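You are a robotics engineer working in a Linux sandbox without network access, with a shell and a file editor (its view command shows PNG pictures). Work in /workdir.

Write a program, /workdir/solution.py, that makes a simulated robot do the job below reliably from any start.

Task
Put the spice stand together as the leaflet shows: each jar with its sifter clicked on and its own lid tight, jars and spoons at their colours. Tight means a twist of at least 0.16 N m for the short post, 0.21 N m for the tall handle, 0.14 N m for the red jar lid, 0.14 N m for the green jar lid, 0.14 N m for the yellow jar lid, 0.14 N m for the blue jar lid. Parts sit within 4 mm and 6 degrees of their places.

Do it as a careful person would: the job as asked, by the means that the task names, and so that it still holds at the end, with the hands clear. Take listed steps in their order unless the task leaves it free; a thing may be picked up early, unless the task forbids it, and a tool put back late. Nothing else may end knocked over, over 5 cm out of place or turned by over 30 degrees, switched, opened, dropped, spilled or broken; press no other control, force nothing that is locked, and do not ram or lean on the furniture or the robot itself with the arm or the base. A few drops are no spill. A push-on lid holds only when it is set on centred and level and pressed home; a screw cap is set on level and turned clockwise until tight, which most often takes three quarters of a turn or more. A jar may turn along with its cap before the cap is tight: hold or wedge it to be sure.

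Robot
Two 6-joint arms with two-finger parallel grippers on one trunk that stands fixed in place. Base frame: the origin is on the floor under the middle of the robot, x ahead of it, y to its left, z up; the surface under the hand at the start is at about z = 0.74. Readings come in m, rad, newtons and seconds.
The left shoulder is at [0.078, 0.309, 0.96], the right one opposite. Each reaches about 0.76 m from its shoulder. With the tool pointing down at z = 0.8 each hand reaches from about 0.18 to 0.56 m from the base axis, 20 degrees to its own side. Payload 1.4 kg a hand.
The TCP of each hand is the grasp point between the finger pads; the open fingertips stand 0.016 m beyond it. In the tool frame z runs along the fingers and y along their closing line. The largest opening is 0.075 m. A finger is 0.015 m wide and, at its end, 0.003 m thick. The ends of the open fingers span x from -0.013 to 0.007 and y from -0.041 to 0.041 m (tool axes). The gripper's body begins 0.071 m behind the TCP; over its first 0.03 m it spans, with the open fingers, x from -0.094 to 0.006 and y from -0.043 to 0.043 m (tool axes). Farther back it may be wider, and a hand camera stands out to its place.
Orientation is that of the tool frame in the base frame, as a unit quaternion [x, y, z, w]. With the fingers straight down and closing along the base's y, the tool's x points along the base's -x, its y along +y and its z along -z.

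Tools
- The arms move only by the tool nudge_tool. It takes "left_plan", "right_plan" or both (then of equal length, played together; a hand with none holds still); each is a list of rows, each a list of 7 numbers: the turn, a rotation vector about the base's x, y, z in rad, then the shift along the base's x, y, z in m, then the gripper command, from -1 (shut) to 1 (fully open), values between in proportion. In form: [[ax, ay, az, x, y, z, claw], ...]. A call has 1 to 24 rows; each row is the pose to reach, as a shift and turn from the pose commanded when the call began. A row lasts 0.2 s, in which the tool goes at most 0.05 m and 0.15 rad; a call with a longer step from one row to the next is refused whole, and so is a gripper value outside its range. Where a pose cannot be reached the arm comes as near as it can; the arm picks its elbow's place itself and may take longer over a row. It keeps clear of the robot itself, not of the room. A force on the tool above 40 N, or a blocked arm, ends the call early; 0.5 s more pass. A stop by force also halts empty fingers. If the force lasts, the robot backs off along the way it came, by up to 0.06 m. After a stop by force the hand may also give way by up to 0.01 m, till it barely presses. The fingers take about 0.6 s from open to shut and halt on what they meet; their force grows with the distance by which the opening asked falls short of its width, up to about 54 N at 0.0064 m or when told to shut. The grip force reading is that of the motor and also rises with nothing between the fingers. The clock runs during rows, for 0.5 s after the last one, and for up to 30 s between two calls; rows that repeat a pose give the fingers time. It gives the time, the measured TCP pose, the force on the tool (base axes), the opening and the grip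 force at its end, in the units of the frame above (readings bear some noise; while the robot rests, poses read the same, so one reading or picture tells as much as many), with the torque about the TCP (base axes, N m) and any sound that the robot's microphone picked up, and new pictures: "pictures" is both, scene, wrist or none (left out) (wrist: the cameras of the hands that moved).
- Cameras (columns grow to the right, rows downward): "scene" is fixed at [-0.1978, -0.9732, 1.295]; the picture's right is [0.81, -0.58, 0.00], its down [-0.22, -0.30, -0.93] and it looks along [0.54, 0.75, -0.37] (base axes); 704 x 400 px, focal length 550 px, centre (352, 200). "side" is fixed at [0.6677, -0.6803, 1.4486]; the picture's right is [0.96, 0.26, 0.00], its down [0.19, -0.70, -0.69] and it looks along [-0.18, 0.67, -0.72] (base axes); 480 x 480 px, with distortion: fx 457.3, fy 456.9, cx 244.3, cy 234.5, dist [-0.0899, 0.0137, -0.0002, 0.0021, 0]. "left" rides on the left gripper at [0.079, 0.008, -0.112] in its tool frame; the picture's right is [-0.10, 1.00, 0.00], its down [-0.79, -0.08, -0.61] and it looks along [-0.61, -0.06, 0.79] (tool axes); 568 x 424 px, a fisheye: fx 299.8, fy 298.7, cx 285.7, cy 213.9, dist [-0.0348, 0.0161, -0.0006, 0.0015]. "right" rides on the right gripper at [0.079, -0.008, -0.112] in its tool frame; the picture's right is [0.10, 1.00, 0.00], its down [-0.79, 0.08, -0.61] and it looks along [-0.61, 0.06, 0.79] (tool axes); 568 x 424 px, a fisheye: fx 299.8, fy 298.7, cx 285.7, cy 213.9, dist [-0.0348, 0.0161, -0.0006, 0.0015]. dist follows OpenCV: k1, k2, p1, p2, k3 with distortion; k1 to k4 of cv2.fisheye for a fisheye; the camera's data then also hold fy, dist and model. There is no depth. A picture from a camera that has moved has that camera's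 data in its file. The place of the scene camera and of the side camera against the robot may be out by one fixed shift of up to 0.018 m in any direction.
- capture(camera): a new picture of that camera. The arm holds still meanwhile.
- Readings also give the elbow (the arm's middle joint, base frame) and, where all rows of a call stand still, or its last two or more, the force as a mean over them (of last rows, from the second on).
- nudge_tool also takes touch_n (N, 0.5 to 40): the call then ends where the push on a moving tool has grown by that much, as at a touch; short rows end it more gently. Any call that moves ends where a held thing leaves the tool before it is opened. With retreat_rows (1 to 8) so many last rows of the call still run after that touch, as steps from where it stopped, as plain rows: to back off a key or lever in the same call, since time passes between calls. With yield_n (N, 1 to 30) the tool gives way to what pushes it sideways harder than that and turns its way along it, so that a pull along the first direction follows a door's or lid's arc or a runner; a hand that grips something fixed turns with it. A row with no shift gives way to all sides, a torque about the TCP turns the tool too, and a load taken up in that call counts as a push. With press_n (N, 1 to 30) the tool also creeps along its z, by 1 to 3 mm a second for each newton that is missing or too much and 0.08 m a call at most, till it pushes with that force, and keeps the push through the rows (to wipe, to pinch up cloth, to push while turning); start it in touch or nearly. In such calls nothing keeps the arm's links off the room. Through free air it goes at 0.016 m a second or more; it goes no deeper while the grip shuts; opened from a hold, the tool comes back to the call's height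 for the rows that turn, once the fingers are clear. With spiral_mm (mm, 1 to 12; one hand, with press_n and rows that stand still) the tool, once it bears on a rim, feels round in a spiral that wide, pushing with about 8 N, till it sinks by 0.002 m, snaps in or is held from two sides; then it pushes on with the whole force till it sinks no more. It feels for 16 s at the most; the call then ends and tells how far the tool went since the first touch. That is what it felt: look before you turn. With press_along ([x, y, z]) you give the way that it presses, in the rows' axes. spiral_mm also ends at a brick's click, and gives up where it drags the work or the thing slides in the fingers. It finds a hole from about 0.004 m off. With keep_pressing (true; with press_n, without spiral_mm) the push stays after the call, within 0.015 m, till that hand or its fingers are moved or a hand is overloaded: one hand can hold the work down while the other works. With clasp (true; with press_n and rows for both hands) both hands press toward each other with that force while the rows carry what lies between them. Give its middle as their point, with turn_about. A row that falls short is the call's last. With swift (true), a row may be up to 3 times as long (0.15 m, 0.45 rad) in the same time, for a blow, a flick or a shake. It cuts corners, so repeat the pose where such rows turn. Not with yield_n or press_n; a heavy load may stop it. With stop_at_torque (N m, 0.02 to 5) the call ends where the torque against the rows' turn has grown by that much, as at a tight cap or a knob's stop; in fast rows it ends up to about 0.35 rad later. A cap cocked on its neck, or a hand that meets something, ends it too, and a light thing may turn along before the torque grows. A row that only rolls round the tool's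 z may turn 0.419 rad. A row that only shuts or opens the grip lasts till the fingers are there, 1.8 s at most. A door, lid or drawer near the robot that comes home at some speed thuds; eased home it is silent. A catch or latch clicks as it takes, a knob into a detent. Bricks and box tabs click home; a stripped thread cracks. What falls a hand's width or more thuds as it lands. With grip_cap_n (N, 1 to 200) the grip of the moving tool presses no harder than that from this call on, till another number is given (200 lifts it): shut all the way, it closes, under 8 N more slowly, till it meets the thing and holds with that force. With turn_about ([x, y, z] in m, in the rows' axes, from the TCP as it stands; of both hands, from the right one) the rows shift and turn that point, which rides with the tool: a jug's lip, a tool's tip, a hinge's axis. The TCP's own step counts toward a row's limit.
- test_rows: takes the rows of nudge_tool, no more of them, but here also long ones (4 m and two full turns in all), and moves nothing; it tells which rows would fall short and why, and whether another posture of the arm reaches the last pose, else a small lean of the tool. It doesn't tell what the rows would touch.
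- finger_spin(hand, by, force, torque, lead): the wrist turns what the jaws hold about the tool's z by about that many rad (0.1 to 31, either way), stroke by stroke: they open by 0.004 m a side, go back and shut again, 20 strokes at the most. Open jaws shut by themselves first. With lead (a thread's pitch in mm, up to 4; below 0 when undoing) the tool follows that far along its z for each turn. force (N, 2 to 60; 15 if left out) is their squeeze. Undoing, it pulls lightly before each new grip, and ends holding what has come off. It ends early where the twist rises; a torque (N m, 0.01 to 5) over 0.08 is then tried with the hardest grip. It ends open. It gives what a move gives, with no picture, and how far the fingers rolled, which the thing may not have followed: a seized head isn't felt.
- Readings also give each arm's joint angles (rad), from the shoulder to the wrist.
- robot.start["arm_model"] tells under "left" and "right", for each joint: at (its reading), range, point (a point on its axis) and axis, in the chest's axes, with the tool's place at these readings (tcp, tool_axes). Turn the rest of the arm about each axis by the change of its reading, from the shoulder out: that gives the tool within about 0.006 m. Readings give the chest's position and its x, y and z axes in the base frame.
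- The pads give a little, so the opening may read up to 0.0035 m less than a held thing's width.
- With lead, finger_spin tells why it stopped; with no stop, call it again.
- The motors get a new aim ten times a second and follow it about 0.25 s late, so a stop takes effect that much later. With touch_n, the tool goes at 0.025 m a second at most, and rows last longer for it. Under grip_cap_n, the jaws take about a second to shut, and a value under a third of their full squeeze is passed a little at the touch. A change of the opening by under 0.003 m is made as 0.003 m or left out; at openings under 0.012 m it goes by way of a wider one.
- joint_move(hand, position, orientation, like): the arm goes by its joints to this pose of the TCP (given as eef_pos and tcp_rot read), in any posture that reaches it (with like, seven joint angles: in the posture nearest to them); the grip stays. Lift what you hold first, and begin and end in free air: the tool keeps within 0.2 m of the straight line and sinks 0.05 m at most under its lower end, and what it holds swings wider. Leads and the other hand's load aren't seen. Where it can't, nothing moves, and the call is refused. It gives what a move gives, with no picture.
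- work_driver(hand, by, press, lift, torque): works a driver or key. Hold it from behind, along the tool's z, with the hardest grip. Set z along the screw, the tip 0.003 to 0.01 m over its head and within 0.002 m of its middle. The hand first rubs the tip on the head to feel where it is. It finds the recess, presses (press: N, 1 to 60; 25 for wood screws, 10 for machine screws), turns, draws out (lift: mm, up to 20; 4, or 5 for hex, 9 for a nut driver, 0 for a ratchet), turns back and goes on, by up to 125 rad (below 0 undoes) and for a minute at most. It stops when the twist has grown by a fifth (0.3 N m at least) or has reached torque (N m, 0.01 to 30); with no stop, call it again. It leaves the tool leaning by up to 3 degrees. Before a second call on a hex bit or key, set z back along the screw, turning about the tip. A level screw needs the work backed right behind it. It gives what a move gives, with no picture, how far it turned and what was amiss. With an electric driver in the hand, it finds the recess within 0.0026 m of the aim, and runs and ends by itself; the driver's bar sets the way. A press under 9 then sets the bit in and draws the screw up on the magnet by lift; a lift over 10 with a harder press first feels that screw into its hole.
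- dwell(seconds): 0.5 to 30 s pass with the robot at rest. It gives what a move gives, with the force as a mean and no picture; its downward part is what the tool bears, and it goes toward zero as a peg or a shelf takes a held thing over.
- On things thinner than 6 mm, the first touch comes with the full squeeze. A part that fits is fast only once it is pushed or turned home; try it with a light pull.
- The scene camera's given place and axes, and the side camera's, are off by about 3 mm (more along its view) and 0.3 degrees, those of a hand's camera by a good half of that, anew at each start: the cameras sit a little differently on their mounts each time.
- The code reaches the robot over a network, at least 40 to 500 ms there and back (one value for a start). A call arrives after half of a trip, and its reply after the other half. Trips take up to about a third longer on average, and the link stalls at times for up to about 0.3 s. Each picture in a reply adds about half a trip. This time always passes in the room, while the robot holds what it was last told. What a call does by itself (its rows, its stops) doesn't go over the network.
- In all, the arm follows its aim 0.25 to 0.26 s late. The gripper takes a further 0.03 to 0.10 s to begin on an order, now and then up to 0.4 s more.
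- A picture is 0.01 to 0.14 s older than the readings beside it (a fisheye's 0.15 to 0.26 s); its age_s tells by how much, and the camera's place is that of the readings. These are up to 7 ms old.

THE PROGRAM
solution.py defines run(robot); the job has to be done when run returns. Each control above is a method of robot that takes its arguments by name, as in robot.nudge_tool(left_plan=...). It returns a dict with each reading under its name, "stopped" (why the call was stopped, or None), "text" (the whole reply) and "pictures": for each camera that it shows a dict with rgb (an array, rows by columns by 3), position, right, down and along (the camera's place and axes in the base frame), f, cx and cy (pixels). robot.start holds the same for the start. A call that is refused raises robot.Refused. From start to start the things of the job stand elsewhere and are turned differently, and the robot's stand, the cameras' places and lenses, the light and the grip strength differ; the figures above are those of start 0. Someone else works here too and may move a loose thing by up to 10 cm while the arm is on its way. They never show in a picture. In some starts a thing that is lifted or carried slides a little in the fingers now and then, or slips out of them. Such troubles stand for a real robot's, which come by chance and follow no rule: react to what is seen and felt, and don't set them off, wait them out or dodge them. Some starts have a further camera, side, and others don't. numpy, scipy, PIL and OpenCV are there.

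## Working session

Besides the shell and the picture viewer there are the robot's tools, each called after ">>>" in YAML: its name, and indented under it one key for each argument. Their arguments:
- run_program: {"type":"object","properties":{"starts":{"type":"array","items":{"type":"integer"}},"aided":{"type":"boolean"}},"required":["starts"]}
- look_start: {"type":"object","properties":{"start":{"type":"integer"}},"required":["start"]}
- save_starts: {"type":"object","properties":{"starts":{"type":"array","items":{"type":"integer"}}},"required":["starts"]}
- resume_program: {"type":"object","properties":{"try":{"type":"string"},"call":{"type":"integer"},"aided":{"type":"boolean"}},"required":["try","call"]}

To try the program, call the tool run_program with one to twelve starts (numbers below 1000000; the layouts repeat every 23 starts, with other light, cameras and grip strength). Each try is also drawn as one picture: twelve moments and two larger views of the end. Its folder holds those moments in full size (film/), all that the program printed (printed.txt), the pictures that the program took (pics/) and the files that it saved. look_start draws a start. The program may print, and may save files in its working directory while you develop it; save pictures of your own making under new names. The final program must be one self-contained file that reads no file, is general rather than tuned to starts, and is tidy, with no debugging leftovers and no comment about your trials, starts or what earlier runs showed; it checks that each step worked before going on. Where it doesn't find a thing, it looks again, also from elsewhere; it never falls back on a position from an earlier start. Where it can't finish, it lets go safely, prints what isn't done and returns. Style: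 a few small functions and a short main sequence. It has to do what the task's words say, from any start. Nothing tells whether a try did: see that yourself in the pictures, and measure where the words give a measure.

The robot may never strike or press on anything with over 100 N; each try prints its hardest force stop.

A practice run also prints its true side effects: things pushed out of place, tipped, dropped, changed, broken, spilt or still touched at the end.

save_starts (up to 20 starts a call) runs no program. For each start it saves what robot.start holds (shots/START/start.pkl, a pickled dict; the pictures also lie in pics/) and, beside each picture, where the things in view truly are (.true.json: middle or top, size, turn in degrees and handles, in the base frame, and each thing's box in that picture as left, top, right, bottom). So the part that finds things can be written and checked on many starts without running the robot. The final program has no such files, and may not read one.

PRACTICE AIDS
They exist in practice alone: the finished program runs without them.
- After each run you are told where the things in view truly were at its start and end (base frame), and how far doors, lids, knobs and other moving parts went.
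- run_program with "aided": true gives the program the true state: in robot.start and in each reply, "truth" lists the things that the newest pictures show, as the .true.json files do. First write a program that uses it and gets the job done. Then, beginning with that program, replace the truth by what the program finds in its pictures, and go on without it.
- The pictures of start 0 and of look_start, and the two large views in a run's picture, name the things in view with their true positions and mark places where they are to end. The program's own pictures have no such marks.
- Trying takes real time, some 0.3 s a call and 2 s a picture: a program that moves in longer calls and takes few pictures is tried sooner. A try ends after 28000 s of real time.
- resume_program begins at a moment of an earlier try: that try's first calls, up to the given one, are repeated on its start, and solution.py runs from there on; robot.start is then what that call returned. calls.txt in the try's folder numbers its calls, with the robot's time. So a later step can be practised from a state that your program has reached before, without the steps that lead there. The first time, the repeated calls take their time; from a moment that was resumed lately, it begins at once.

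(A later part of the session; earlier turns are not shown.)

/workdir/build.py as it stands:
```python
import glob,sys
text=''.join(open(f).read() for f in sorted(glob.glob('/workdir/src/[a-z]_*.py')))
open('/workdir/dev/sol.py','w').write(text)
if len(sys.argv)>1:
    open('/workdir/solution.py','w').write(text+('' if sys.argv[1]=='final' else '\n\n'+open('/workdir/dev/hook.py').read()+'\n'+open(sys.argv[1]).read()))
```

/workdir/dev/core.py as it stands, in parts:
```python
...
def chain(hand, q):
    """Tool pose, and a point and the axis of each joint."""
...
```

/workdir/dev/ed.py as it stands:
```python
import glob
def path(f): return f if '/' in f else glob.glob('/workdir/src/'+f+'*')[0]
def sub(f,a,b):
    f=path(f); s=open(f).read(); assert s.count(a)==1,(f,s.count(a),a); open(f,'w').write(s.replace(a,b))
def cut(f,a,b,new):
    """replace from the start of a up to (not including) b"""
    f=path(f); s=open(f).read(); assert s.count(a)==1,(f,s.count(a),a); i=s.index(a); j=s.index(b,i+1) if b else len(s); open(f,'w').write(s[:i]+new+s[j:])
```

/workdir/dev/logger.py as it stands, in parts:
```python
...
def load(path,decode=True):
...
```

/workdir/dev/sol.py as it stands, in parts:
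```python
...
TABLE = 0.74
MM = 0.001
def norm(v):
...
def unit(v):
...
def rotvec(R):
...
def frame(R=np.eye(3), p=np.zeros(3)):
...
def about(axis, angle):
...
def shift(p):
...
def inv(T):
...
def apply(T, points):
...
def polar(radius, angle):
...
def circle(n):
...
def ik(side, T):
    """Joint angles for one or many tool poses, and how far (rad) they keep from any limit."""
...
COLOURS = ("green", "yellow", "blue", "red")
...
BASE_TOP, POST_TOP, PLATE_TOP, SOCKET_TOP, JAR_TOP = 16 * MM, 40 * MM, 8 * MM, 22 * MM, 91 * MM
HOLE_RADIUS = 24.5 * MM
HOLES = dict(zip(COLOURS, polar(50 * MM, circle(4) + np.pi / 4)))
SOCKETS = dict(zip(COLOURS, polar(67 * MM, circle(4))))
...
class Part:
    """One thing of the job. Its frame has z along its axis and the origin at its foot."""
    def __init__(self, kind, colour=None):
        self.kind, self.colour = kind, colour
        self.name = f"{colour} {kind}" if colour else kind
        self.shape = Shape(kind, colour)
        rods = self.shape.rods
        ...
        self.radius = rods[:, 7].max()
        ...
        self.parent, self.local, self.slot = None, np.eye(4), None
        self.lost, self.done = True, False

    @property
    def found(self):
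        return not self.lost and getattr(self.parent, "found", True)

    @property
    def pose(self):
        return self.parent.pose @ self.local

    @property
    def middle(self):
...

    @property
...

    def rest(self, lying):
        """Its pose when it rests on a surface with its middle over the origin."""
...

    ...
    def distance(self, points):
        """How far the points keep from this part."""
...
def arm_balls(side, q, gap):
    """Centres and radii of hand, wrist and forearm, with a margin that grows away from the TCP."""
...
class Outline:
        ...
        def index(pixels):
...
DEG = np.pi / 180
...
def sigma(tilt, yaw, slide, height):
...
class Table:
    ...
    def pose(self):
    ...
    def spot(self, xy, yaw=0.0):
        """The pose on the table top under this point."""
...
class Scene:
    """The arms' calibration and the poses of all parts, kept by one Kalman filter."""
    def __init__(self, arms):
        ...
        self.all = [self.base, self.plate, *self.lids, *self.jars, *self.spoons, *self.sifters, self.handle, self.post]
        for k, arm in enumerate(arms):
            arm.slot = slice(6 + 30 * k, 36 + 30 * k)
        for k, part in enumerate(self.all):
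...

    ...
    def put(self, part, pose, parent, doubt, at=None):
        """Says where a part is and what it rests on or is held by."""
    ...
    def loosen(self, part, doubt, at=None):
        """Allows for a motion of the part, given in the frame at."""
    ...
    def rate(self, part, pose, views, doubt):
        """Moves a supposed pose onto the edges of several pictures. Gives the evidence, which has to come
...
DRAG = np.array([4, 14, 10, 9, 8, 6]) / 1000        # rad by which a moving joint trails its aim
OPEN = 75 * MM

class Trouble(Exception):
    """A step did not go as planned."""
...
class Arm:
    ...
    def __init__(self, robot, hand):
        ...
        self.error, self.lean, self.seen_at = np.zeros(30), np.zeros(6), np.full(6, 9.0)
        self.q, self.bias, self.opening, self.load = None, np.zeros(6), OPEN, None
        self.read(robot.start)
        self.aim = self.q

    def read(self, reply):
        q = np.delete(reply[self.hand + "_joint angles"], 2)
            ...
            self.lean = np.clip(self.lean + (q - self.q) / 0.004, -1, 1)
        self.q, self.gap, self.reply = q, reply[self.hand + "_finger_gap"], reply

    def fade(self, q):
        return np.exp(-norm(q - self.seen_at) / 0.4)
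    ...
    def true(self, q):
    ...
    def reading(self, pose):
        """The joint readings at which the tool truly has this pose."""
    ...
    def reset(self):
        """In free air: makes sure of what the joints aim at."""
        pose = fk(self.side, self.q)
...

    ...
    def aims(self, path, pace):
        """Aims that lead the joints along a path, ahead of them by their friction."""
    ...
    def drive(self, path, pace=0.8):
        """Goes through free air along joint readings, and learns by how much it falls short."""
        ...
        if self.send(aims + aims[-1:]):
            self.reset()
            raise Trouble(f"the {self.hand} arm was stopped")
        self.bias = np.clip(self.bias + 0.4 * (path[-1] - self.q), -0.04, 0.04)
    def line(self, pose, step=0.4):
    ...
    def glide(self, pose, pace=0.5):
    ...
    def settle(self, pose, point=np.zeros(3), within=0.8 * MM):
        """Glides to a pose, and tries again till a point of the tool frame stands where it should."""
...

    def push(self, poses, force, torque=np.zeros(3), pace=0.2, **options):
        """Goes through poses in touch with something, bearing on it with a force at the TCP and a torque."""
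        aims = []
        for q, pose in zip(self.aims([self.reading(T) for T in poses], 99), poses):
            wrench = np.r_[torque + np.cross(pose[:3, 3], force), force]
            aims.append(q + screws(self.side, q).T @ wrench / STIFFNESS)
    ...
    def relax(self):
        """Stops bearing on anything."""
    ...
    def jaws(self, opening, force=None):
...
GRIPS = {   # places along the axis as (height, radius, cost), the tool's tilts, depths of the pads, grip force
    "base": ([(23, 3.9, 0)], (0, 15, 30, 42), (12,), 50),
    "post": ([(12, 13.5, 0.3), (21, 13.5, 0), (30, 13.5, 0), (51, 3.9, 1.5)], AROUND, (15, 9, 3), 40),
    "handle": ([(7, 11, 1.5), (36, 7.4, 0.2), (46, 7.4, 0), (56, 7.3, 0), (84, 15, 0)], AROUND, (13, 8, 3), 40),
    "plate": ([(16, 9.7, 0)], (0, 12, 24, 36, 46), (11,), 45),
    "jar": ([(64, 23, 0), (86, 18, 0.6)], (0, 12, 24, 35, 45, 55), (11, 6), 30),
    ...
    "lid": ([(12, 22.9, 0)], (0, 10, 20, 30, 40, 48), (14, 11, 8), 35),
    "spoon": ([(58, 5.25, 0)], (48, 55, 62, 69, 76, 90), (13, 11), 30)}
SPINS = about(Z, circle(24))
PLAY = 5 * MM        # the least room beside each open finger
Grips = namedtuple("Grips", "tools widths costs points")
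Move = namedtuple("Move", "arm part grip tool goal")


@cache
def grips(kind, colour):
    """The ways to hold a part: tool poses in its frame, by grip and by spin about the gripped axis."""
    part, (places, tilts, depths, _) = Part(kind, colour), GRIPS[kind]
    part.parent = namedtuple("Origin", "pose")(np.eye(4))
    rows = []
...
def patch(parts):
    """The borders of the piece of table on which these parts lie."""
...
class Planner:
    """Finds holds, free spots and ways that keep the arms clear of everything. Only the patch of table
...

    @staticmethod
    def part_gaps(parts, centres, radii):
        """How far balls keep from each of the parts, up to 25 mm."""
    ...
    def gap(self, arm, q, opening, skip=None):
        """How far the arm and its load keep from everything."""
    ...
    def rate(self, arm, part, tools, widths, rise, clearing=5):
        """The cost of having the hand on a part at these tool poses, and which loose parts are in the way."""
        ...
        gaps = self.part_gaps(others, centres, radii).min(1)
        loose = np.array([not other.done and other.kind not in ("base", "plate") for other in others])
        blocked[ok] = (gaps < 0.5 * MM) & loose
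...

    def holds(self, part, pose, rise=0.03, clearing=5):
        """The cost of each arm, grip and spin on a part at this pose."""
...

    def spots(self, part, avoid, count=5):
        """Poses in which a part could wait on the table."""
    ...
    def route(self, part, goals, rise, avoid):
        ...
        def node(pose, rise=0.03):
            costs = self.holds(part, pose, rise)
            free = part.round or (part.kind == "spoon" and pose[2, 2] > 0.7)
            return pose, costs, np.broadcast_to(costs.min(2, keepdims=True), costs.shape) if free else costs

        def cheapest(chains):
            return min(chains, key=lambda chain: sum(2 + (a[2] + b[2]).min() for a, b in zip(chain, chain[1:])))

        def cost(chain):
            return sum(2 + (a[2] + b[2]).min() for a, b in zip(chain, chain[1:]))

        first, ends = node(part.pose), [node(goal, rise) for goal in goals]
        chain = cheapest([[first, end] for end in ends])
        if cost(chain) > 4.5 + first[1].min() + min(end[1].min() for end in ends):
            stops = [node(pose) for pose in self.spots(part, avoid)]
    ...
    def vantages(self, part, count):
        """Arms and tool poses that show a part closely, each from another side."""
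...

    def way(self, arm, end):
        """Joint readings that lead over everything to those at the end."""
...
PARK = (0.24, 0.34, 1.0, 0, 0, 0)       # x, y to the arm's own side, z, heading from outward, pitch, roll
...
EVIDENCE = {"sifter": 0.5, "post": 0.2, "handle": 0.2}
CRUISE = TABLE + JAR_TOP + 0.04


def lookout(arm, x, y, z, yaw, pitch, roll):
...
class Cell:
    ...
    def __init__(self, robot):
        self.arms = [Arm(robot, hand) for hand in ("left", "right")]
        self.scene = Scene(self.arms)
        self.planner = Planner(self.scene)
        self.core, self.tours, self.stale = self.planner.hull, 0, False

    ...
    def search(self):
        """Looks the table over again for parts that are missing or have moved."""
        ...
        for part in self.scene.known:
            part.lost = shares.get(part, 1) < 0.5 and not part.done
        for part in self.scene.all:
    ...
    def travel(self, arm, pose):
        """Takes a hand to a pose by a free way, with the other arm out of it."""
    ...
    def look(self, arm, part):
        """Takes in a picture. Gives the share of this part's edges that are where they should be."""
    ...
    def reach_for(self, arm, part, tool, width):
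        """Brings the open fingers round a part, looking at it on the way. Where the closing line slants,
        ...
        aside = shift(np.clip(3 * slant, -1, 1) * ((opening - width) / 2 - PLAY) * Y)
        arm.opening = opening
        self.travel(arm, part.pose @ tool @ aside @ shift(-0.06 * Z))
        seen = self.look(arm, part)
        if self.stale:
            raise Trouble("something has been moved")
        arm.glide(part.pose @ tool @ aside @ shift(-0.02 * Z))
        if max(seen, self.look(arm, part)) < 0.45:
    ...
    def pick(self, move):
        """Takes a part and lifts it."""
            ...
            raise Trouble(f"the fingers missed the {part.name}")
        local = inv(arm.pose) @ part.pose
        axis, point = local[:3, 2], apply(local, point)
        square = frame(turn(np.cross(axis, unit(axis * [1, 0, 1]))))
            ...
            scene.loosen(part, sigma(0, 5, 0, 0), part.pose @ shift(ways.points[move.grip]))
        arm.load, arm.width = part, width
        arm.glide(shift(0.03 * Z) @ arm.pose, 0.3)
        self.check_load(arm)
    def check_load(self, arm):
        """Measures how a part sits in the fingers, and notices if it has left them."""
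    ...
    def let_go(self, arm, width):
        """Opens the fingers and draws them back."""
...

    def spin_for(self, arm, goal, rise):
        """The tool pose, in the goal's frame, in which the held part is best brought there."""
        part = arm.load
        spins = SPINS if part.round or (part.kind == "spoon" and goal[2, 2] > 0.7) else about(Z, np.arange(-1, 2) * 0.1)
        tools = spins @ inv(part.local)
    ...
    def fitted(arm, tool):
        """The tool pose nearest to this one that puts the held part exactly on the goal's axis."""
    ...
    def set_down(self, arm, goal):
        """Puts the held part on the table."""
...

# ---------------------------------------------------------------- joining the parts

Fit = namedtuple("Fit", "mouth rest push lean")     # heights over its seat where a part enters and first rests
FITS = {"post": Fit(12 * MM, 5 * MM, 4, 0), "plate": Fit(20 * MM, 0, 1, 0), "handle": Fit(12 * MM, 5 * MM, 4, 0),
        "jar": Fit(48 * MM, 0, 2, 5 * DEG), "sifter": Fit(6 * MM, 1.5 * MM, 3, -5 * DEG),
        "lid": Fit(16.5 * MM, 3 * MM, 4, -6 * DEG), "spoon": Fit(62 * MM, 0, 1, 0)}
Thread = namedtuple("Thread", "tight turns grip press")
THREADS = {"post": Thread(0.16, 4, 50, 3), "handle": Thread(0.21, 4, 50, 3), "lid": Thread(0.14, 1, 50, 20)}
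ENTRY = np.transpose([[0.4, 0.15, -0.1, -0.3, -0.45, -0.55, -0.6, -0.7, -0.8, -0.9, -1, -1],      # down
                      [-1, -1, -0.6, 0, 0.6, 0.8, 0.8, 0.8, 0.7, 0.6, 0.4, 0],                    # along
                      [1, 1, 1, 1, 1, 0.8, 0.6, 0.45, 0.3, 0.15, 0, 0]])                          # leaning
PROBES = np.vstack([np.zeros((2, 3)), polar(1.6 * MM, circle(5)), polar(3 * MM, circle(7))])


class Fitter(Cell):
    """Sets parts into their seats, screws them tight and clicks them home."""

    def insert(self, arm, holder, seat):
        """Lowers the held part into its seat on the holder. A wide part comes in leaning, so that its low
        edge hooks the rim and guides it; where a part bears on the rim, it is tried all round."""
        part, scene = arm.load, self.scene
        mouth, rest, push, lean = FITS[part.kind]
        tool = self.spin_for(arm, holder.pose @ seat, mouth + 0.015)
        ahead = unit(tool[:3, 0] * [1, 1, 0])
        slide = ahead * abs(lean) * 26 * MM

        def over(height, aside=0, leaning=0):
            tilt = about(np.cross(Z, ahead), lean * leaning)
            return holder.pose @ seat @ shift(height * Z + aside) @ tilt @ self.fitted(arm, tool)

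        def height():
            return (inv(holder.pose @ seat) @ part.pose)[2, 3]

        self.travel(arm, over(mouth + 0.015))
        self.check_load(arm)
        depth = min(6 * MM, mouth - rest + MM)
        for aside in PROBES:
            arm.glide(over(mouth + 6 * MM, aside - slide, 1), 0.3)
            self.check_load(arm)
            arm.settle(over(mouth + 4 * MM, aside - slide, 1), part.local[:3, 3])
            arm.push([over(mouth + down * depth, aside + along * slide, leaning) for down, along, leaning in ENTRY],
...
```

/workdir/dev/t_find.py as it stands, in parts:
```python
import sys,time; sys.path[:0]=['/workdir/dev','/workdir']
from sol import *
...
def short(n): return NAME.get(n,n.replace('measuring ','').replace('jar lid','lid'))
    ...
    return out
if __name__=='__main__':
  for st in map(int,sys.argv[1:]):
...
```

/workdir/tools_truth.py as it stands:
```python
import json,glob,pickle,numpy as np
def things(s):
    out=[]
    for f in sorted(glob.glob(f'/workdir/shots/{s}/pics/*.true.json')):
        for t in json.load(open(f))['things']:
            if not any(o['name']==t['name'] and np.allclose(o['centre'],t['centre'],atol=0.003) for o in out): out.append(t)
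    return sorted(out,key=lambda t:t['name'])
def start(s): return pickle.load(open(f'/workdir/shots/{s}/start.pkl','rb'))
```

```bash
cd /workdir; grep -h "heard" runs/*/printed.txt | cut -c1-150 | sort | uniq | head -8; python3 - <<'EOF'
import sys; sys.path.insert(0,'dev')
from ed import *
# ---- parts
sub('b_','''        self.lost, self.done = True, False
''','''        self.holder, self.seat = None, None
        self.lost, self.seated, self.done = True, False, False
''')
sub('b_','''    def rest(self, lying):''','''    @property
    def place(self):
        return self.holder.pose @ self.seat

    def spins(self, pose):
        """Whether it is all the same how the part is turned about its axis when it is put there."""
        return self.round or (self.kind == "spoon" and pose[2, 2] > 0.7)

    def rest(self, lying):''')
sub('b_','''HOLE_RADIUS = ''','''SIFTER_FOOT, LID_FOOT = 85 * MM, 75 * MM
HOLE_RADIUS = ''')
# ---- scene
sub('d_','''        for k, arm in enumerate(arms):
            arm.slot''','''        self.steps = [[self.post], [self.plate], [self.handle], self.jars, self.sifters, self.lids, self.spoons]
        seats = [(self.post, self.base, BASE_TOP * Z), (self.plate, self.post, POST_TOP * Z),
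                 (self.handle, self.post, (POST_TOP + PLATE_TOP) * Z)]
        for c, jar, sifter, lid, spoon in zip(COLOURS, *self.steps[3:]):
            seats += [(jar, self.plate, HOLES[c] - POST_TOP * Z), (spoon, self.plate, SOCKETS[c] - POST_TOP * Z),
                      (sifter, jar, SIFTER_FOOT * Z), (lid, jar, LID_FOOT * Z)]
        for part, holder, place in seats:
            part.holder, part.seat = holder, shift(place)
        for k, arm in enumerate(arms):
            arm.slot''')
# ---- arm
sub('e_','''OPEN = 75''','''FLEX = 0.11 * MM                                    # by which the readings give way to each newton
OPEN = 75''')
sub('e_','''self.load = None, np.zeros(6), OPEN, None
''','''self.load = None, np.zeros(6), OPEN, None
        self.width, self.origin, self.snaps = 0, None, 0
''')
sub('e_','''reply[self.hand + "_finger_gap"], reply
''','''reply[self.hand + "_finger_gap"], reply
        self.snaps += any(line.startswith("heard") and "snap" in line for line in reply["text"].splitlines())
''')
sub('e_','''        """In free air: makes sure of what the joints aim at."""''','''        """Makes the joints aim at where they are."""''')
sub('e_','''                self.aim = self.q
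                return self.reply["stopped"]
''','''                reason = self.reply["stopped"]
                self.reset()
                return reason
''')
sub('e_','''            self.reset()
            raise Trouble(f"the {self.hand} arm was stopped")''','''            raise Trouble(f"the {self.hand} arm was stopped")''')
sub('e_','self.aims([self.reading(T) for T in poses], 99), poses):','self.aims([self.reading(shift(FLEX * force) @ T) for T in poses], 99), poses):')
sub('e_','''    def push(self, poses, force, torque=np.zeros(3), pace=0.2, **options):
        """Goes through poses in touch with something, bearing on it with a force at the TCP and a torque."""''','''    def push(self, poses, force, point=np.zeros(3), pace=0.25, **options):
        """Goes through poses in touch with something, bearing on it with a force at a point of the tool frame."""''')
sub('e_','np.r_[torque + np.cross(pose[:3, 3], force), force]','np.r_[np.cross(apply(pose, point), force), force]')
# ---- planner
sub('f_','''(13, 11), 30)}''','''(13, 11), 30),
    "press": ([(8.7, 0, 0)], (0, 10, 20, 30, 40), (16, 17, 18, 19), 40)}''')
cut('f_','@cache\ndef grips','    part.parent =','''@cache
def grips(kind, colour, use=None):
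    """The ways to hold a part: tool poses in its frame, by grip and by spin about the gripped axis."""
    part, (places, tilts, depths, _) = Part(kind, colour), GRIPS[use or kind]
''')
sub('f_','not other.done and other.kind','not other.seated and other.kind')
cut('f_','    def holds','    def spots','''    def holds(self, part, pose, rise=0.03, clearing=5, use=None):
        """The cost of each arm, grip and spin on a part at this pose."""
        ways = grips(part.kind, part.colour, use)
        own = ways.costs
        if part.spins(pose) and part.parent is not part.holder:
            own = np.broadcast_to(own.min(1, keepdims=True), own.shape)
        costs = np.full((2, *own.shape), np.inf)
        grip, spin = np.nonzero(np.isfinite(own))
        for k, arm in enumerate(self.scene.arms):
            tools = pose @ ways.tools[grip, spin]
            costs[k, grip, spin] = self.rate(arm, part, tools, ways.widths[grip], rise, clearing)[0]
        others = [other for other in self.scene.known if other is not part]
        skin = apply(pose, part.shape.skin)
        crowding = 1 - self.part_gaps(others, skin[None], np.zeros(len(skin))).min() / 0.025
        return costs + own / 2 + crowding + self.whim * self.random.random((2, len(own), 1))

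    def stroke(self, part, use=None, spans=range(2, 16)):
        """The hold that best works a seated part, and the clockwise angle by which it can turn it at a time."""
        ways = grips(part.kind, part.colour, use)
        costs = self.holds(part, part.pose, 0.005, np.inf, use) + 8 * (1 + ways.tools[..., 2, 2])
        costs[:, ways.widths < ways.widths.max()] = np.inf
        worst = np.maximum.accumulate([np.roll(costs, step, 2) for step in range(16)])
        total = np.array([worst[span] + 20 / max(span, 1) for span in spans])
        span, arm, grip, spin = np.unravel_index(total.argmin(), total.shape)
        return Stroke(self.scene.arms[arm], ways.tools[grip, spin], ways.widths[grip], spans[span] * 15 * DEG, total.min())

    def facings(self):
        """The turns of the plate on its post that best let the hands work at all lids and sockets."""
        model = Planner(Scene(self.scene.arms))
        scene, model.hull, costs = model.scene, self.hull, {}
        scene.put(scene.base, self.scene.post.pose @ inv(scene.post.seat), self.scene.table, np.zeros(6))
        for yaw in circle(24)[:6]:
            scene.plate.seat = shift(POST_TOP * Z) @ about(Z, yaw)
            for part in sum(scene.steps[:-1], []):
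                scene.put(part, part.place, part.holder, np.zeros(6))
            works = [model.stroke(lid).cost for lid in scene.lids]
            works += [2 * model.holds(s, s.place @ shift(FITS["spoon"].rest * Z), 0.06, np.inf).min() for s in scene.spoons]
            costs[yaw] = np.minimum(works, 50).sum()
        return [yaw + circle(4) for yaw in sorted(costs, key=costs.get)]

''')
sub('f_','''Move = namedtuple("Move", "arm part grip tool goal")
''','''Move = namedtuple("Move", "arm part grip tool goal")
Stroke = namedtuple("Stroke", "arm tool width span cost")
Fit = namedtuple("Fit", "mouth rest push lean")     # heights over its seat where a part enters and where it is let go
FITS = {"post": Fit(12 * MM, 5 * MM, 4, 0), "plate": Fit(20 * MM, 0, 1, 0), "handle": Fit(12 * MM, 5 * MM, 4, 0),
        "jar": Fit(48 * MM, 0, 2, 5 * DEG), "sifter": Fit(6 * MM, 1.5 * MM, 3, -8 * DEG),
        "lid": Fit(18.7 * MM, 5.5 * MM, 3, -10 * DEG), "spoon": Fit(62 * MM, 15 * MM, 0, 0)}
''')
sub('f_','''            free = part.round or (part.kind == "spoon" and pose[2, 2] > 0.7)
            return pose, costs, np.broadcast_to(costs.min(2, keepdims=True), costs.shape) if free else costs

        def cheapest(chains):
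            return min(chains, key=lambda chain: sum(2 + (a[2] + b[2]).min() for a, b in zip(chain, chain[1:])))

        def cost(chain):
            return sum(2 + (a[2] + b[2]).min() for a, b in zip(chain, chain[1:]))
''','''            best = np.broadcast_to(costs.min(2, keepdims=True), costs.shape)
            return pose, costs, best if part.spins(pose) else costs

        def cost(chain):
            return sum(3 + np.min([a[1] + b[2], a[2] + b[1]] if part.round else a[1] + b[2])
                       for a, b in zip(chain, chain[1:]))

        def cheapest(chains):
            return min(chains, key=cost)
''')
sub('f_','''np.min([a[1] + b[2], a[2] + b[1]] if part.round else a[1] + b[2])
                       for a, b in zip(chain, chain[1:]))''','''(a[1] + b[2]).min() for a, b in zip(chain, chain[1:]))''')
sub('f_','cost(chain) > 4.5 +','cost(chain) > 6.5 +')
# ---- hands
sub('g_','''and not part.done''','''and not part.seated''')
sub('g_','''SPINS if part.round or (part.kind == "spoon" and goal[2, 2] > 0.7) else''','''SPINS if part.spins(goal) else''')
sub('g_','''        arm.load, arm.width = part, width
''','''        arm.load, arm.width, part.seated = part, width, False
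''')
sub('g_','''        local = inv(arm.pose) @ part.pose
''','''        arm.origin, local = part.pose, inv(arm.pose) @ part.pose
''')
sub('g_','''        arm.opening = opening
        self.travel(arm, part.pose @ tool @ aside @ shift(-0.06 * Z))
        seen = self.look(arm, part)
        if self.stale:
            raise Trouble("something has been moved")
''','''        arm.opening, seen = opening, 0
        for rise in self.planner.descent(arm, part.pose @ tool @ aside @ shift(-0.06 * Z)):
            self.travel(arm, shift(rise * Z) @ part.pose @ tool @ aside @ shift(-0.06 * Z))
            seen = self.look(arm, part)
            if self.stale:
                raise Trouble("something has been moved")
''')
sub('g_','CRUISE = TABLE + JAR_TOP + 0.04\n','')
sub('f_','''    def way(self, arm, end):''','''    def descent(self, arm, tool):
        """Heights over a pose from which to look on the way down: first from over the tallest loose part."""
        centres, radii = arm_balls(arm.side, ik(arm.side, tool)[0], OPEN)
        rises = np.arange(0.025, TABLE + JAR_TOP + 0.03 - (centres[:, 2] - radii).min(), 0.01)
        q, spare = ik(arm.side, shift(np.outer(rises, Z)) @ tool)
        return [*rises[(spare > 0.07) & (self.gap(arm, q, arm.opening) > 0.008)][-1:], 0] if len(rises) else [0]

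    def way(self, arm, end):''')
open(path('h_'),'w').write('''

# ---------------------------------------------------------------- joining the parts

Thread = namedtuple("Thread", "tight pitch grip press")
THREADS = {"post": Thread(0.16, 1.25 * MM, 50, 3), "handle": Thread(0.21, 1.25 * MM, 50, 3),
           "lid": Thread(0.14, 4 * MM, 60, 28)}
ENTRY = np.transpose([[0.4, 0, -0.4, -0.5, -0.5, -0.5, -0.5, -0.5, -0.55, -0.6, -0.7, -0.8, -0.9, -1, -1],   # low edge
                      [-1, -1, -1, -0.6, -0.1, 0.4, 0.9, 1, 1, 1, 0.9, 0.8, 0.6, 0.3, 0],                    # slide
                      [1, 1, 1, 1, 1, 1, 1, 0.85, 0.7, 0.5, 0.3, 0.15, 0, -0.1, 0]])                         # lean
PROBES = np.vstack([np.zeros((2, 3)), polar(1.6 * MM, circle(5)), polar(3 * MM, circle(7))])


class Fitter(Cell):
    """Sets parts into their seats, screws them tight and clicks them home."""

    def jostle(self, part):
        """Allows for the play of all that bears a part which has been pushed on."""
        plays = {"jar": sigma(0.3, 0, 1.2, 0), "plate": sigma(0.1, 2, 0.3, 0), "base": sigma(0, 0, 0.5, 0)}
        while part := part.holder:
            self.scene.loosen(part, plays.get(part.kind, np.zeros(6)))

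    def insert(self, arm):
        """Lowers the held part into its seat. A wide part comes in leaning, so that its low edge hooks the
        rim and guides it; where a part bears on the rim, it is tried all round."""
        part = arm.load
        mouth, rest, push, lean = FITS[part.kind]
        tool = self.spin_for(arm, part.place @ shift(rest * Z), mouth - rest + 0.015)
        ahead = unit(tool[:3, 0] * [1, 1, 0])
        slide, depth = ahead * abs(lean) * 20 * MM, min(6 * MM, mouth - rest)

        def over(height, aside=0, leaning=0):
            height += abs(lean * leaning) * 19 * MM
            tilt = about(np.cross(Z, ahead), lean * leaning)
            return part.place @ shift(height * Z + aside) @ tilt @ self.fitted(arm, tool)

        def height():
            return (inv(part.place) @ part.pose)[2, 3]

        self.travel(arm, over(mouth + 0.015))
        self.check_load(arm)
        for aside in PROBES:
            arm.glide(over(mouth + 5 * MM, aside - slide, 1), 0.3)
            self.check_load(arm)
            arm.settle(over(mouth + 3 * MM, aside - slide, 1), part.local[:3, 3])
            arm.push([over(mouth + down * depth, aside + along * slide, leaning)
                      for down, along, leaning in ENTRY[::1 if lean else 2]], np.zeros(3))
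            self.jostle(part)
            if height() < mouth - 0.55 * depth:
                break
        else:
            raise Trouble(f"the {part.name} does not enter its seat")
        heights = np.linspace(height(), rest - MM, 3 + int(mouth / 0.004))
        arm.push([over(h, aside / 2) for h in heights], -push * Z, part.local[:3, 3])
        arm.relax()
        if height() > rest + 3.5 * MM:
            raise Trouble(f"the {part.name} sticks on its way in")
        rest *= part.kind != "spoon"
        yaw = about(Z, rotvec(inv(part.place) @ part.pose)[2] * (not part.round))
        self.scene.put(part, part.place @ shift(rest * Z) @ yaw, part.holder, sigma(1.5, 6, 0.8, 1.5))
        part.seated = True
        self.let_go(arm, arm.width)
        self.confirm(arm, part, rest)

    def confirm(self, arm, part, height=0):
        """Makes sure from pictures that a part sits level at this height over its seat."""
        seen = self.look(arm, part)
        for arm, tool in self.planner.vantages(part, 3) if seen < 0.5 else []:
            self.travel(arm, tool)
            if (seen := self.look(arm, part)) < 0.5:
                self.jostle(part)
                self.scene.loosen(part, sigma(4, 30, 2, 4))
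                seen = self.look(arm, part)
            if seen >= 0.5:
                break
        miss = inv(part.seat @ shift(height * Z)) @ part.local
        if seen < 0.5 or norm(miss[:2, 3]) > 4 * MM or abs(miss[2, 3]) > 2.5 * MM or miss[2, 2] < np.cos(6 * DEG):
            part.seated, part.lost = False, seen < 0.5
            raise Trouble(f"the {part.name} does not sit in its place")

    def screw(self, part):
        """Turns a part clockwise, stroke by stroke, till twice running the torque stops the hand. A lid is
        pressed down hard meanwhile, so that its jar stays put."""
        tight, pitch, grip, press = THREADS[part.kind]
        arm, tool, width, span, cost = self.planner.stroke(part)
        if cost == np.inf:
            raise Trouble(f"no hand can turn the {part.name}")
        self.reach_for(arm, part, tool, width)
        opening, angles = arm.opening, np.linspace(0, span, int(span / (6 * DEG)) + 2)
        point, stops = apply(inv(tool), tool[2, 3] * Z), 0
        for _ in range(int((FITS[part.kind].rest / pitch + 1.5) * 2 * np.pi / span) + 3):
            sinks = np.minimum(angles * pitch / (2 * np.pi), max((part.local - part.seat)[2, 3], 0))
            path = part.pose @ shift(np.outer(-sinks, Z)) @ about(Z, -angles) @ tool
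            arm.settle(path[0], within=1.3 * MM)
            arm.jaws(0, grip)
            if abs(arm.gap - width) > 4.5 * MM or arm.push(path[:1], -press * Z, point):
                raise Trouble(f"the {part.name} is not gripped well")
            stopped = arm.push(path, -press * Z, point, stop_at_torque=tight + 0.05)
            reached = norm(rotvec(inv(path) @ arm.pose)).argmin()
            stops = (stops * (angles[reached] < 20 * DEG) + 1) * ("torque" in (stopped or ""))
            arm.relax()
            arm.jaws(opening)
            part.local = part.local @ shift(-sinks[reached] * Z)
            self.scene.loosen(part, sigma(0.3, 0, 0.1, 0.7))
            self.jostle(part)
            if stops == 2:
                self.let_go(arm, width)
                return self.confirm(arm, part)
            arm.drive([arm.reading(T) for T in path[reached::-1]], 1)
            self.look(arm, part)
        part.seated = False
        raise Trouble(f"the {part.name} does not get tight")

    def click(self, part):
        """Presses on a sifter with the shut fingertips, harder and harder, till it is heard to snap home."""
        arm, tool, _, _, cost = self.planner.stroke(part, "press", [0])
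        if cost == np.inf:
            raise Trouble(f"no hand can press on the {part.name}")
        arm.jaws(0, GRIPS["press"][3])
        self.travel(arm, part.pose @ shift(0.02 * Z) @ tool)
        self.look(arm, part)
        arm.settle(part.pose @ shift(0.004 * Z) @ tool, 16 * MM * Z, 1.3 * MM)
        snaps = arm.snaps
        for force in (3, 14, 22, 28, 33, 37):
            if arm.push([part.pose @ tool], -force * Z, 16 * MM * Z) or arm.snaps > snaps:
                break
        arm.relax()
        arm.glide(shift(0.03 * Z) @ arm.pose)
        arm.jaws(OPEN)
        if arm.snaps == snaps:
            part.seated = False
            raise Trouble(f"the {part.name} does not click")
        self.scene.put(part, part.place, part.holder, sigma(1, 0, 0.3, 1))
        self.confirm(arm, part)


# ---------------------------------------------------------------- the job

class Job(Fitter):
    """Follows the leaflet part by part, and starts a part anew where something goes wrong."""

    def next_move(self, part):
        """The next move that brings a part nearer to its seat, and whether it ends there."""
        mouth, rest, _, _ = FITS[part.kind]
        for yaws in self.planner.facings() if part.kind == "plate" else [[0]]:
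            seats = [shift(part.seat[:3, 3]) @ about(Z, yaw) for yaw in yaws]
            goals = [part.holder.pose @ seat @ shift(rest * Z) for seat in seats]
            if move := self.planner.next_move(part, goals, mouth - rest + 0.015):
                for seat, goal in zip(seats, goals):
                    if move.goal is goal:
                        part.seat = seat
                        return move, True
                return move, False
        raise Trouble(f"no hand can bring the {part.name} to its place")

    def fetch(self, part):
        """Gets a part into a hand that can seat it, clearing the way and changing the grip as needed."""
        for _ in range(8):
            if self.stale or not (part.found and part.holder.found):
                self.search()
            if not (part.found and part.holder.found):
                raise Trouble(f"the {part.name} or its place is not in sight")
            move, last = self.next_move(part)
            self.pick(move)
            if last:
                return move.arm
            self.set_down(move.arm, move.goal)
        raise Trouble(f"the {part.name} gets no nearer to its place")

    def mount(self, part):
        if not part.seated:
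            self.insert(self.fetch(part))
        if self.stale:
            self.search()
        if part.kind in THREADS:
            self.screw(part)
        elif part.kind == "sifter":
            self.click(part)
        part.done = True

    def free(self, arm):
        """Gets a hand out of touch with everything, and puts down what it holds."""
        arm.reset()
        arm.bias *= 0
        if arm.load and arm.gap < arm.width - 5 * MM:
            arm.load.lost, arm.load, self.stale = True, None, True
        if not arm.load and arm.opening == 0:
            arm.jaws(min(arm.gap + 2 * PLAY, OPEN))
        for _ in range(4):
            if self.planner.gap(arm, arm.true(arm.q)[None], arm.gap)[0] < 0.012:
                arm.glide(shift(0.02 * Z) @ arm.pose if arm.load else arm.pose @ shift(-0.02 * Z), 0.3)
        if arm.load:
            spots = self.planner.spots(arm.load, [(self.scene.base.middle, 0.1)], 8)
            spots.insert(0 if arm.origin[2, 3] < TABLE + 0.03 else len(spots), arm.origin)
            self.set_down(arm, min(spots, key=lambda spot: self.spins(arm, spot, 0.03)[1].min() // 3))

    def attempt(self, step, *parts):
        """Tries a step several times, each time in a somewhat different way."""
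        for k in range(5):
            self.planner.whim = 0.7 * k
            try:
                for arm in self.arms if self.upset else []:
                    self.free(arm)
                self.upset = False
                return step(*parts)
            except (Trouble, self.robot.Refused) as trouble:
                print(trouble)
                self.upset = True
        return None

    def ease(self, part):
        """How hard it is to take a part as things lie; the easiest goes first."""
        return self.planner.holds(part, part.pose).min() if part.found else np.inf

    def park(self):
        for arm in self.arms:
            arm.opening = OPEN
            self.travel(arm, lookout(arm, *PARK))


def run(robot):
    job = Job(robot)
    job.attempt(job.survey)
    for step in job.scene.steps:
        waiting = [part for part in step if ready(part)]
        while waiting:
            waiting.sort(key=job.ease)
            job.attempt(job.mount, waiting.pop(0))
    job.attempt(job.park)
    missing = [part.name for step in job.scene.steps for part in step if not part.done]
    print("Not done: " + ", ".join(missing) if missing else "The spice stand is put together.")
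''')
sub('h_','''        waiting = [part for part in step if ready(part)]''','''        waiting = [part for part in step if job.ready(part)]''')
sub('h_','''    def ease(self''','''    def ready(self, part):
        """Whether all that has to come before a part is done."""
        before = [other for step in self.scene.steps for other in step if other.holder is part.holder]
        return (part.holder.done or part.holder is self.scene.base) and all(
            other.done for other in before[:before.index(part)] if other.kind in ("plate", "sifter"))

    def ease(self''')
sub('g_','''        self.arms = [Arm''','''        self.robot, self.arms = robot, [Arm''')
sub('g_','self.core, self.tours, self.stale = self.planner.hull, 0, False','self.core, self.tours, self.stale, self.upset = self.planner.hull, 0, False, False')
cut('g_','    def spin_for','    @staticmethod\n    def fitted','''    def spins(self, arm, goal, rise):
        """The tool poses, in the goal's frame, in which the held part could be brought there, and their costs."""
        part = arm.load
        tools = (SPINS if part.spins(goal) else about(Z, np.arange(-1, 2) * 0.1 * (goal[2, 2] > 0.7))) @ inv(part.local)
        costs = self.planner.rate(arm, part, goal @ tools, np.full(len(tools), arm.width), rise, np.inf)[0]
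        return tools, np.minimum(costs, 99)

    def spin_for(self, arm, goal, rise):
        tools, costs = self.spins(arm, goal, rise)
        if costs.min() == 99:
            raise Trouble(f"the {arm.load.name} cannot be put there as it is held")
        return tools[costs.argmin()]

''')
EOF
python3 build.py
cat > dev/t_plan.py <<'EOF'
import sys,time; sys.path[:0]=['/workdir/dev','/workdir']
from sol import *
from tools_truth import things,start
from t_find import short
cv2.setNumThreads(1)
class R:
    def __init__(s,st): s.start=st
Z0=sigma(0,0,0,0)
def truth_job(s,flip=(0,0)):
    job=Job(R(start(s))); sc=job.scene
    th=things(s); base=[t for t in th if 'base' in t['name']][0]
    for t in th:
        n=short(t['name']); p=[p for p in sc.all if p.name==n and not p.parent][0]; yaw=np.radians(t['yaw']); c=np.array(t['centre'])
        if p.kind=='spoon':
            yaw+=np.pi/2
            if polar(1,yaw)@(c-base['centre'])<0: yaw+=np.pi
        if p.kind=='handle': yaw+=np.pi/2+np.pi*flip[1]
        if p.kind=='post': yaw+=np.pi*flip[0]
        sc.put(p,sc.table.spot(c,yaw)@shift(12*MM*Z*(p.kind=='plate'))@p.rest(p.long),sc.table,Z0)
    d=polar(1,np.radians(base['yaw']+90)); side=np.array([d[1],-d[0],0])
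    todo=[(sc.lids[1],(-.12,.25),side),(sc.lids[2],(-.02,.26),side)]+[(p,o,d) for p,o in zip([p for p in sc.sifters if not p.parent],((0,-.13),(.07,-.12),(-.1,-.1)))]
    for p,off,way in todo:
        for k in range(20):
            c=base['centre']+d*off[0]+side*off[1]+way*.005*k
            if min(o.distance(np.array([[c[0],c[1],.745]]))[0] for o in sc.known)>p.radius+.012: break
        sc.put(p,sc.table.spot(c),sc.table,Z0)
    job.planner.hull=patch(sc.known); job.planner.taboo.append((sc.plate.middle,.12)); return job
def describe(m,last):
    g=grips(m.part.kind,m.part.colour); T=m.part.pose@m.tool
    return '%s:%s h%.0f t%.0f p%.0f%s%s'%(m.arm.hand[0],m.part.name,g.points[m.grip][2]*1e3,np.degrees(np.arccos(min(1,-m.tool[2,2])))*np.sign(m.tool[2,0]),np.degrees(np.arccos(min(1,-T[2,2]))),' i%.0f'%np.degrees(np.arcsin(abs(T[2,1]))) if abs(T[2,1])>.15 else '','' if last else '>up' if m.goal[2,2]>.7 else '>ly')
def simulate(job,part):
    out=[]; sc=job.scene
    for k in range(8):
        try: m,last=job.next_move(part)
        except Trouble: out.append('STUCK:'+part.name); break
        if not last or part.kind in('post','handle','spoon') or (m.part.pose@m.tool)[2,2]>-.8: out.append(describe(m,last))
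        if last: break
        sc.put(m.part,m.goal,sc.table,Z0)
    else: out.append('LOOP')
    sc.put(part,part.place@shift(FITS[part.kind].rest*Z*(part.kind!='spoon')),part.holder,Z0); part.seated=True
    if part.kind in THREADS or part.kind=='sifter':
        s=job.planner.stroke(part) if part.kind!='sifter' else job.planner.stroke(part,'press',[0])
        out.append('NOSTROKE' if s.cost==np.inf else '(%s%.0f/%.0f)'%(s.arm.hand[0],np.degrees(s.span),np.degrees(np.arccos(min(1,-s.tool[2,2])))))
    sc.put(part,part.place,part.holder,Z0); part.done=True
    return out
if __name__=='__main__':
    for s in map(int,sys.argv[1:]):
        job=truth_job(s); t0=time.time(); out=[]
        for step in job.scene.steps:
            w=list(step)
            while w: w.sort(key=job.ease); out+=simulate(job,w.pop(0))
            out.append('|')
        print(s,job.scene.base.middle[:2].round(2),*out,'%.0fs'%(time.time()-t0),flush=True)
EOF
cd dev; (python3 t_plan.py $(seq 0 2 22) > /tmp/a.txt 2>&1 & python3 t_plan.py $(seq 1 2 22) > /tmp/b.txt 2>&1; wait); sort -n /tmp/a.txt /tmp/b.txt | sed 's/green /g/g;s/yellow /y/g;s/blue /b/g;s/red /r/g;s/spoon/Sp/g'
```

```text
[106 234s]   robot:  heard: snap
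[84 181s]   robot:  heard: crash
0 [ 0.5  -0.07] r:post h12 t-90 p45 i45>ly l:post h30 t42 p48 (r165/15) | | r:bjar h64 t-45 p45>up r:handle h46 t53 p53 i45 (r105/30) | l:bjar h64 t-55 p55 | (r0/10) (r0/10) (r0/20) (r0/20) | (r45/20) (l75/40) (r90/40) r:glid h12 t-48 p48 (r60/40) | r:gSp h58 t55 p35 i15 r:rSp h58 t55 p30 l:ySp h58 t-90 p2>ly r:ySp h58 t48 p40 l:bSp h58 t-76 p14 | 20s
1 [ 0.53 -0.09] r:post h30 t-105 p33 i30>ly r:post h30 t-65 p25 (r150/15) | | r:handle h46 t53 p37 i15 (r120/30) | r:bjar h64 t-55 p55 | (r0/20) (r0/30) (r0/20) STUCK:sifter (r0/20) | (r30/30) (l75/48) (r90/40) r:glid h12 t-48 p48 (r45/40) | r:rSp h58 t48 p37 r:gSp h58 t62 p29 i15 l:ySp h58 t-90 p2>ly r:ySp h58 t55 p33 l:bSp h58 t90 p0>ly l:bSp h58 t-76 p14 | 16s
2 [ 0.51 -0.08] r:post h12 t90 p45 i45>ly r:post h30 t-65 p25 (r165/15) | | r:handle h84 t42 p45 (r105/30) | l:bjar h64 t-55 p55 | (r0/10) (r0/20) (r0/20) l:sifter h5 t-40 p40 (r0/10) | (r45/20) (r90/40) (l75/48) STUCK:glid (r60/40) | r:ySp h58 t62 p30 i15 r:rSp h58 t48 p37 r:gSp h58 t62 p29 i15 STUCK:bSp | 13s
3 [ 0.46 -0.02] r:post h30 t-135 p45>ly l:post h30 t42 p48 (r165/15) | | l:handle h84 t42 p47 i15 (r105/30) | r:bjar h64 t-55 p55 r:yjar h64 t-55 p55 | (r0/10) (l0/10) (r0/20) r:sifter h5 t-40 p40 (r0/10) | (l75/40) (r90/40) (r60/40) r:glid h12 t-48 p48>up (r45/20) | r:rSp h58 t48 p39 i15 l:ySp h58 t-76 p12 l:gSp h58 t90 p3>ly r:gSp h58 t48 p39 l:bSp h58 t90 p0>ly l:bSp h58 t-76 p14 | 18s
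4 [0.46 0.02] l:bjar h64 t-55 p55>up r:post h51 t53 p66 i60 (l165/15) | | l:handle h46 t65 p26 i15 (l105/30) | r:yjar h86 t-55 p55 | (r0/10) (l0/10) (l0/20) (l0/10) | r:rlid h12 t-40 p40 (l90/40) l:blid h12 t-40 p40 (l60/40) l:ylid h12 t-48 p48>up (l45/20) STUCK:glid (r75/40) | l:rSp h58 t-76 p9 r:ySp h58 t69 p24 i15 l:bSp h58 t-76 p14 r:gSp h58 t55 p32 | 13s
5 [ 0.45 -0.  ] l:post h30 t53 p37 (r165/15) | | r:handle h46 t90 p15 i15>ly r:handle h46 t53 p34 (r120/30) | r:bjar h64 t-55 p55 | (r0/10) (l0/10) (r0/20) (l0/20) | (r90/40) r:glid h12 t-48 p48 (l90/40) r:rlid h12 t-40 p40 (r45/20) (l45/20) | l:ySp h58 t-76 p12 r:bSp h58 t-76 p14 r:rSp h58 t55 p30>ly l:rSp h58 t48 p37 l:gSp h58 t-76 p11 | 16s
6 [ 0.49 -0.02] r:post h51 t65 p38 i30 (r165/15) | | r:yjar h64 t12 p12>up r:handle h84 t42 p45 (r105/30) | l:gjar h86 t-55 p55 r:bjar h64 t-55 p55 | (l0/30) l:sifter h5 t-40 p40 (r0/20) (l0/20) (r0/10) | (l75/30) (r90/40) (r60/40) (r30/30) | l:ySp h58 t-76 p12 r:gSp h58 t62 p38 i30 r:rSp h58 t55 p33 i15 l:bSp h58 t90 p0>ly l:bSp h58 t-76 p14 | 12s
7 [0.46 0.  ] r:post h21 t-135 p45>ly l:post h30 t-65 p25 (l165/15) | | l:handle h46 t42 p45 (l105/30) | | (r0/20) (l0/10) (l0/20) (r0/10) | (l30/30) (l60/40) STUCK:ylid (l90/40) STUCK:blid (r75/30) | l:ySp h58 t-76 p12 l:gSp h58 t-76 p11 r:rSp h58 t48 p37 l:bSp h58 t-69 p21 | 18s
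8 [ 0.46 -0.08] r:post h51 t65 p38 i30 (r210/0) | | r:handle h84 t42 p45 (r120/15) | r:bjar h64 t-55 p55 | (r0/10) (r0/20) (r0/10) (r0/0) | (r60/20) (l75/40) (r90/40) (r60/0) | r:ySp h58 t69 p24 i15 r:gSp h58 t62 p29 i15 r:rSp h58 t48 p37 l:bSp h58 t-76 p14 | 13s
9 [ 0.47 -0.08] r:post h30 t42 p48 (r180/15) | | r:handle h46 t53 p37 i15 (r120/30) | r:bjar h64 t-55 p55 | (r0/10) (r0/20) (r0/10) (r0/20) | (r90/40) (r60/0) l:ylid h12 t-40 p40 (r60/20) (l75/40) | r:rSp h58 t48 p37 l:bSp h58 t-76 p14 r:gSp h58 t69 p23 i15 r:ySp h58 t69 p24 i15 | 11s
10 [ 0.5  -0.02] STUCK:post (r150/15) | | r:bjar h64 t-35 p35>up STUCK:handle (r90/30) | r:yjar h64 t-55 p55 | (r0/30) (l0/20) (l0/20) l:sifter h5 t-40 p40 (r0/20) | (l75/40) (r75/40) (r60/40) (r30/30) | l:ySp h58 t-76 p12 r:gSp h58 t48 p41 i15 r:rSp h58 t48 p37 l:bSp h58 t69 p21 | 14s
11 [0.51 0.09] l:post h30 t42 p48 (l165/15) | | l:handle h84 t65 p22 (l105/30) | l:yjar h64 t-45 p45 r:bjar h64 t-55 p55 | (l0/20) (l0/10) (l0/10) (l0/20) | r:ylid h12 t-30 p30>up (l60/40) r:rlid h12 t-48 p48 (r75/48) r:blid h12 t-48 p48 (l90/40) STUCK:glid (l45/20) | r:ySp h58 t-76 p19 i15>ly l:ySp h58 t48 p40 r:gSp h58 t-76 p18 i15 l:bSp h58 t-76 p14 l:rSp h58 t-76 p9 | 9s
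12 [0.48 0.01] l:post h30 t-65 p29 i15 (l150/15) | | l:handle h84 t65 p26 i15 (l120/30) | l:gjar h64 t-55 p55 l:bjar h64 t-55 p55 | (l0/10) (l0/30) (l0/20) (r0/20) | (l90/40) r:glid h12 t-40 p40 (l60/40) r:blid h12 t-48 p48 (r75/30) r:rlid h12 t-48 p48>up (l30/30) | l:gSp h58 t-76 p11 l:ySp h58 t-76 p12 l:bSp h58 t-69 p21 r:rSp h58 t55 p30 | 11s
13 [ 0.54 -0.04] r:post h30 t42 p48 (r120/30) | | r:handle h84 t-90 p3 (r90/30) | r:bjar h86 t-55 p55 | r:sifter h5 t-40 p40 (r0/30) (r0/20) (l0/30) l:sifter h5 t-40 p40 (r0/20) | r:ylid h12 t-40 p40 NOSTROKE r:glid h12 t-40 p40 (r60/40) (r75/40) (l60/48) | l:ySp h58 t90 p15 i15>ly r:ySp h58 t62 p26 r:rSp h58 t48 p37 r:gSp h58 t48 p41 i15 l:bSp h58 t-76 p14 | 7s
14 [ 0.52 -0.04] STUCK:post (r120/15) | | l:handle h84 t-65 p22 (r90/30) | l:yjar h64 t-55 p55 | (r0/30) (l0/20) (r0/20) l:sifter h5 t-30 p30>up (r0/20) | (l60/40) (r105/40) r:rlid h12 t-40 p40 (r60/40) r:glid h12 t-40 p40 (r30/30) | l:ySp h58 t-76 p12 r:gSp h58 t48 p41 i15 r:rSp h58 t48 p37 l:bSp h58 t90 p0>ly l:bSp h58 t-76 p14 | 9s
15 [0.54 0.01] r:post h30 t53 p40 i15 (l105/30) | | r:bjar h64 t-55 p55>up r:handle h84 t42 p52 i30 (l90/42) | STUCK:yjar | l:sifter h5 t-40 p40 NOSTROKE (r0/20) r:sifter h5 t-40 p40 (l0/20) STUCK:sifter (l0/20) | (l60/40) (l75/40) r:glid h12 t-40 p40 (r60/40) r:ylid h12 t-40 p40 NOSTROKE | l:rSp h58 t-76 p9 l:gSp h58 t-76 p11 l:ySp h58 t90 p2>ly r:ySp h58 t-76 p12 l:bSp h58 t-76 p14 | 8s
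16 [0.35 0.02] r:post h21 t-105 p15>ly l:post h30 t42 p48 (l210/0) | | r:handle h46 t53 p34 (l150/15) | | (l0/0) (l0/0) (l0/10) (l0/10) | (l105/0) (r90/10) (l75/0) (l90/10) | l:ySp h58 t-76 p12 r:gSp h58 t55 p35 i15 r:rSp h58 t48 p39 i15 l:bSp h58 t-69 p21 | 25s
17 [ 0.39 -0.1 ] l:post h30 t53 p46 i30 (r195/0) | | r:handle h84 t65 p36 i30 (r225/0) | r:bjar h64 t-45 p45 | (r0/0) (r0/10) (r0/0) (r0/0) | (r120/40) (r75/0) r:ylid h12 t-40 p40 (r90/10) r:blid h12 t-48 p48 (r90/0) | r:gSp h58 t62 p25 l:rSp h58 t-76 p9 r:ySp h58 t62 p30 i15 l:bSp h58 t-76 p14 | 17s
18 [ 0.47 -0.08] r:post h21 t65 p38 i30>ly r:post h30 t53 p37 (r180/15) | | r:handle h84 t-65 p22 (r120/30) | | (r0/0) (r0/10) (r0/10) (r0/20) | (l75/40) l:ylid h12 t-40 p40 (r60/10) l:blid h12 t-0 p0>up (r60/20) r:glid h12 t-48 p48 (r90/40) | r:ySp h58 t62 p30 i15 r:gSp h58 t55 p32 l:rSp h58 t-76 p9 l:bSp h58 t-90 p0>ly r:bSp h58 t62 p28 | 16s
19 [ 0.44 -0.01] l:post h30 t53 p40 i15 (r195/15) | | l:handle h84 t65 p26 i15 (r135/30) | l:gjar h64 t-45 p45 r:bjar h64 t-55 p55 | (l0/20) (r0/20) (r0/10) (r0/10) | (l90/40) (r90/40) r:rlid h12 t-48 p48 (l45/20) STUCK:glid (r60/20) | l:ySp h58 t-76 p12 r:gSp h58 t69 p18>ly l:gSp h58 t48 p39 l:bSp h58 t-69 p21 r:rSp h58 t48 p39 i15 | 15s
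20 [ 0.46 -0.03] r:yjar h64 t-45 p45>up r:post h51 t53 p66 i60 (r165/15) | | l:handle h84 t65 p36 i30 (r105/30) | r:bjar h64 t-55 p55 | (r0/10) (r0/20) (l0/20) (r0/10) | (r60/40) (r60/20) (r90/40) (l75/40) | r:gSp h58 t62 p38 i30 l:ySp h58 t90 p2>ly r:ySp h58 t48 p40 r:rSp h58 t48 p37 l:bSp h58 t90 p0>ly l:bSp h58 t-76 p14 | 12s
21 [ 0.5  -0.02] r:post h21 t42 p48 (r150/15) | | r:gjar h64 t-0 p0>up r:handle h84 t53 p37 i15 (r90/30) | r:gjar h86 t45 p45 r:yjar h64 t-55 p55 r:bjar h64 t-55 p55 | (l0/20) (r0/30) (l0/20) l:sifter h5 t-40 p40 (r0/20) | (l75/40) r:glid h12 t-40 p40 (r30/30) (r105/40) (r60/40) | l:ySp h58 t-76 p12 r:gSp h58 t55 p35 i15 r:rSp h58 t48 p37 l:bSp h58 t69 p21 | 10s
22 [ 0.38 -0.1 ] l:post h30 t42 p48 (r195/0) | | r:handle h84 t65 p22 (r225/0) | r:bjar h64 t-45 p45 | (r0/0) (r0/10) (r0/0) (r0/0) | (r75/0) (r120/0) (r90/0) (r120/40) | r:ySp h58 t62 p26 r:gSp h58 t48 p39 l:bSp h58 t-76 p14 STUCK:rSp | 14s
```

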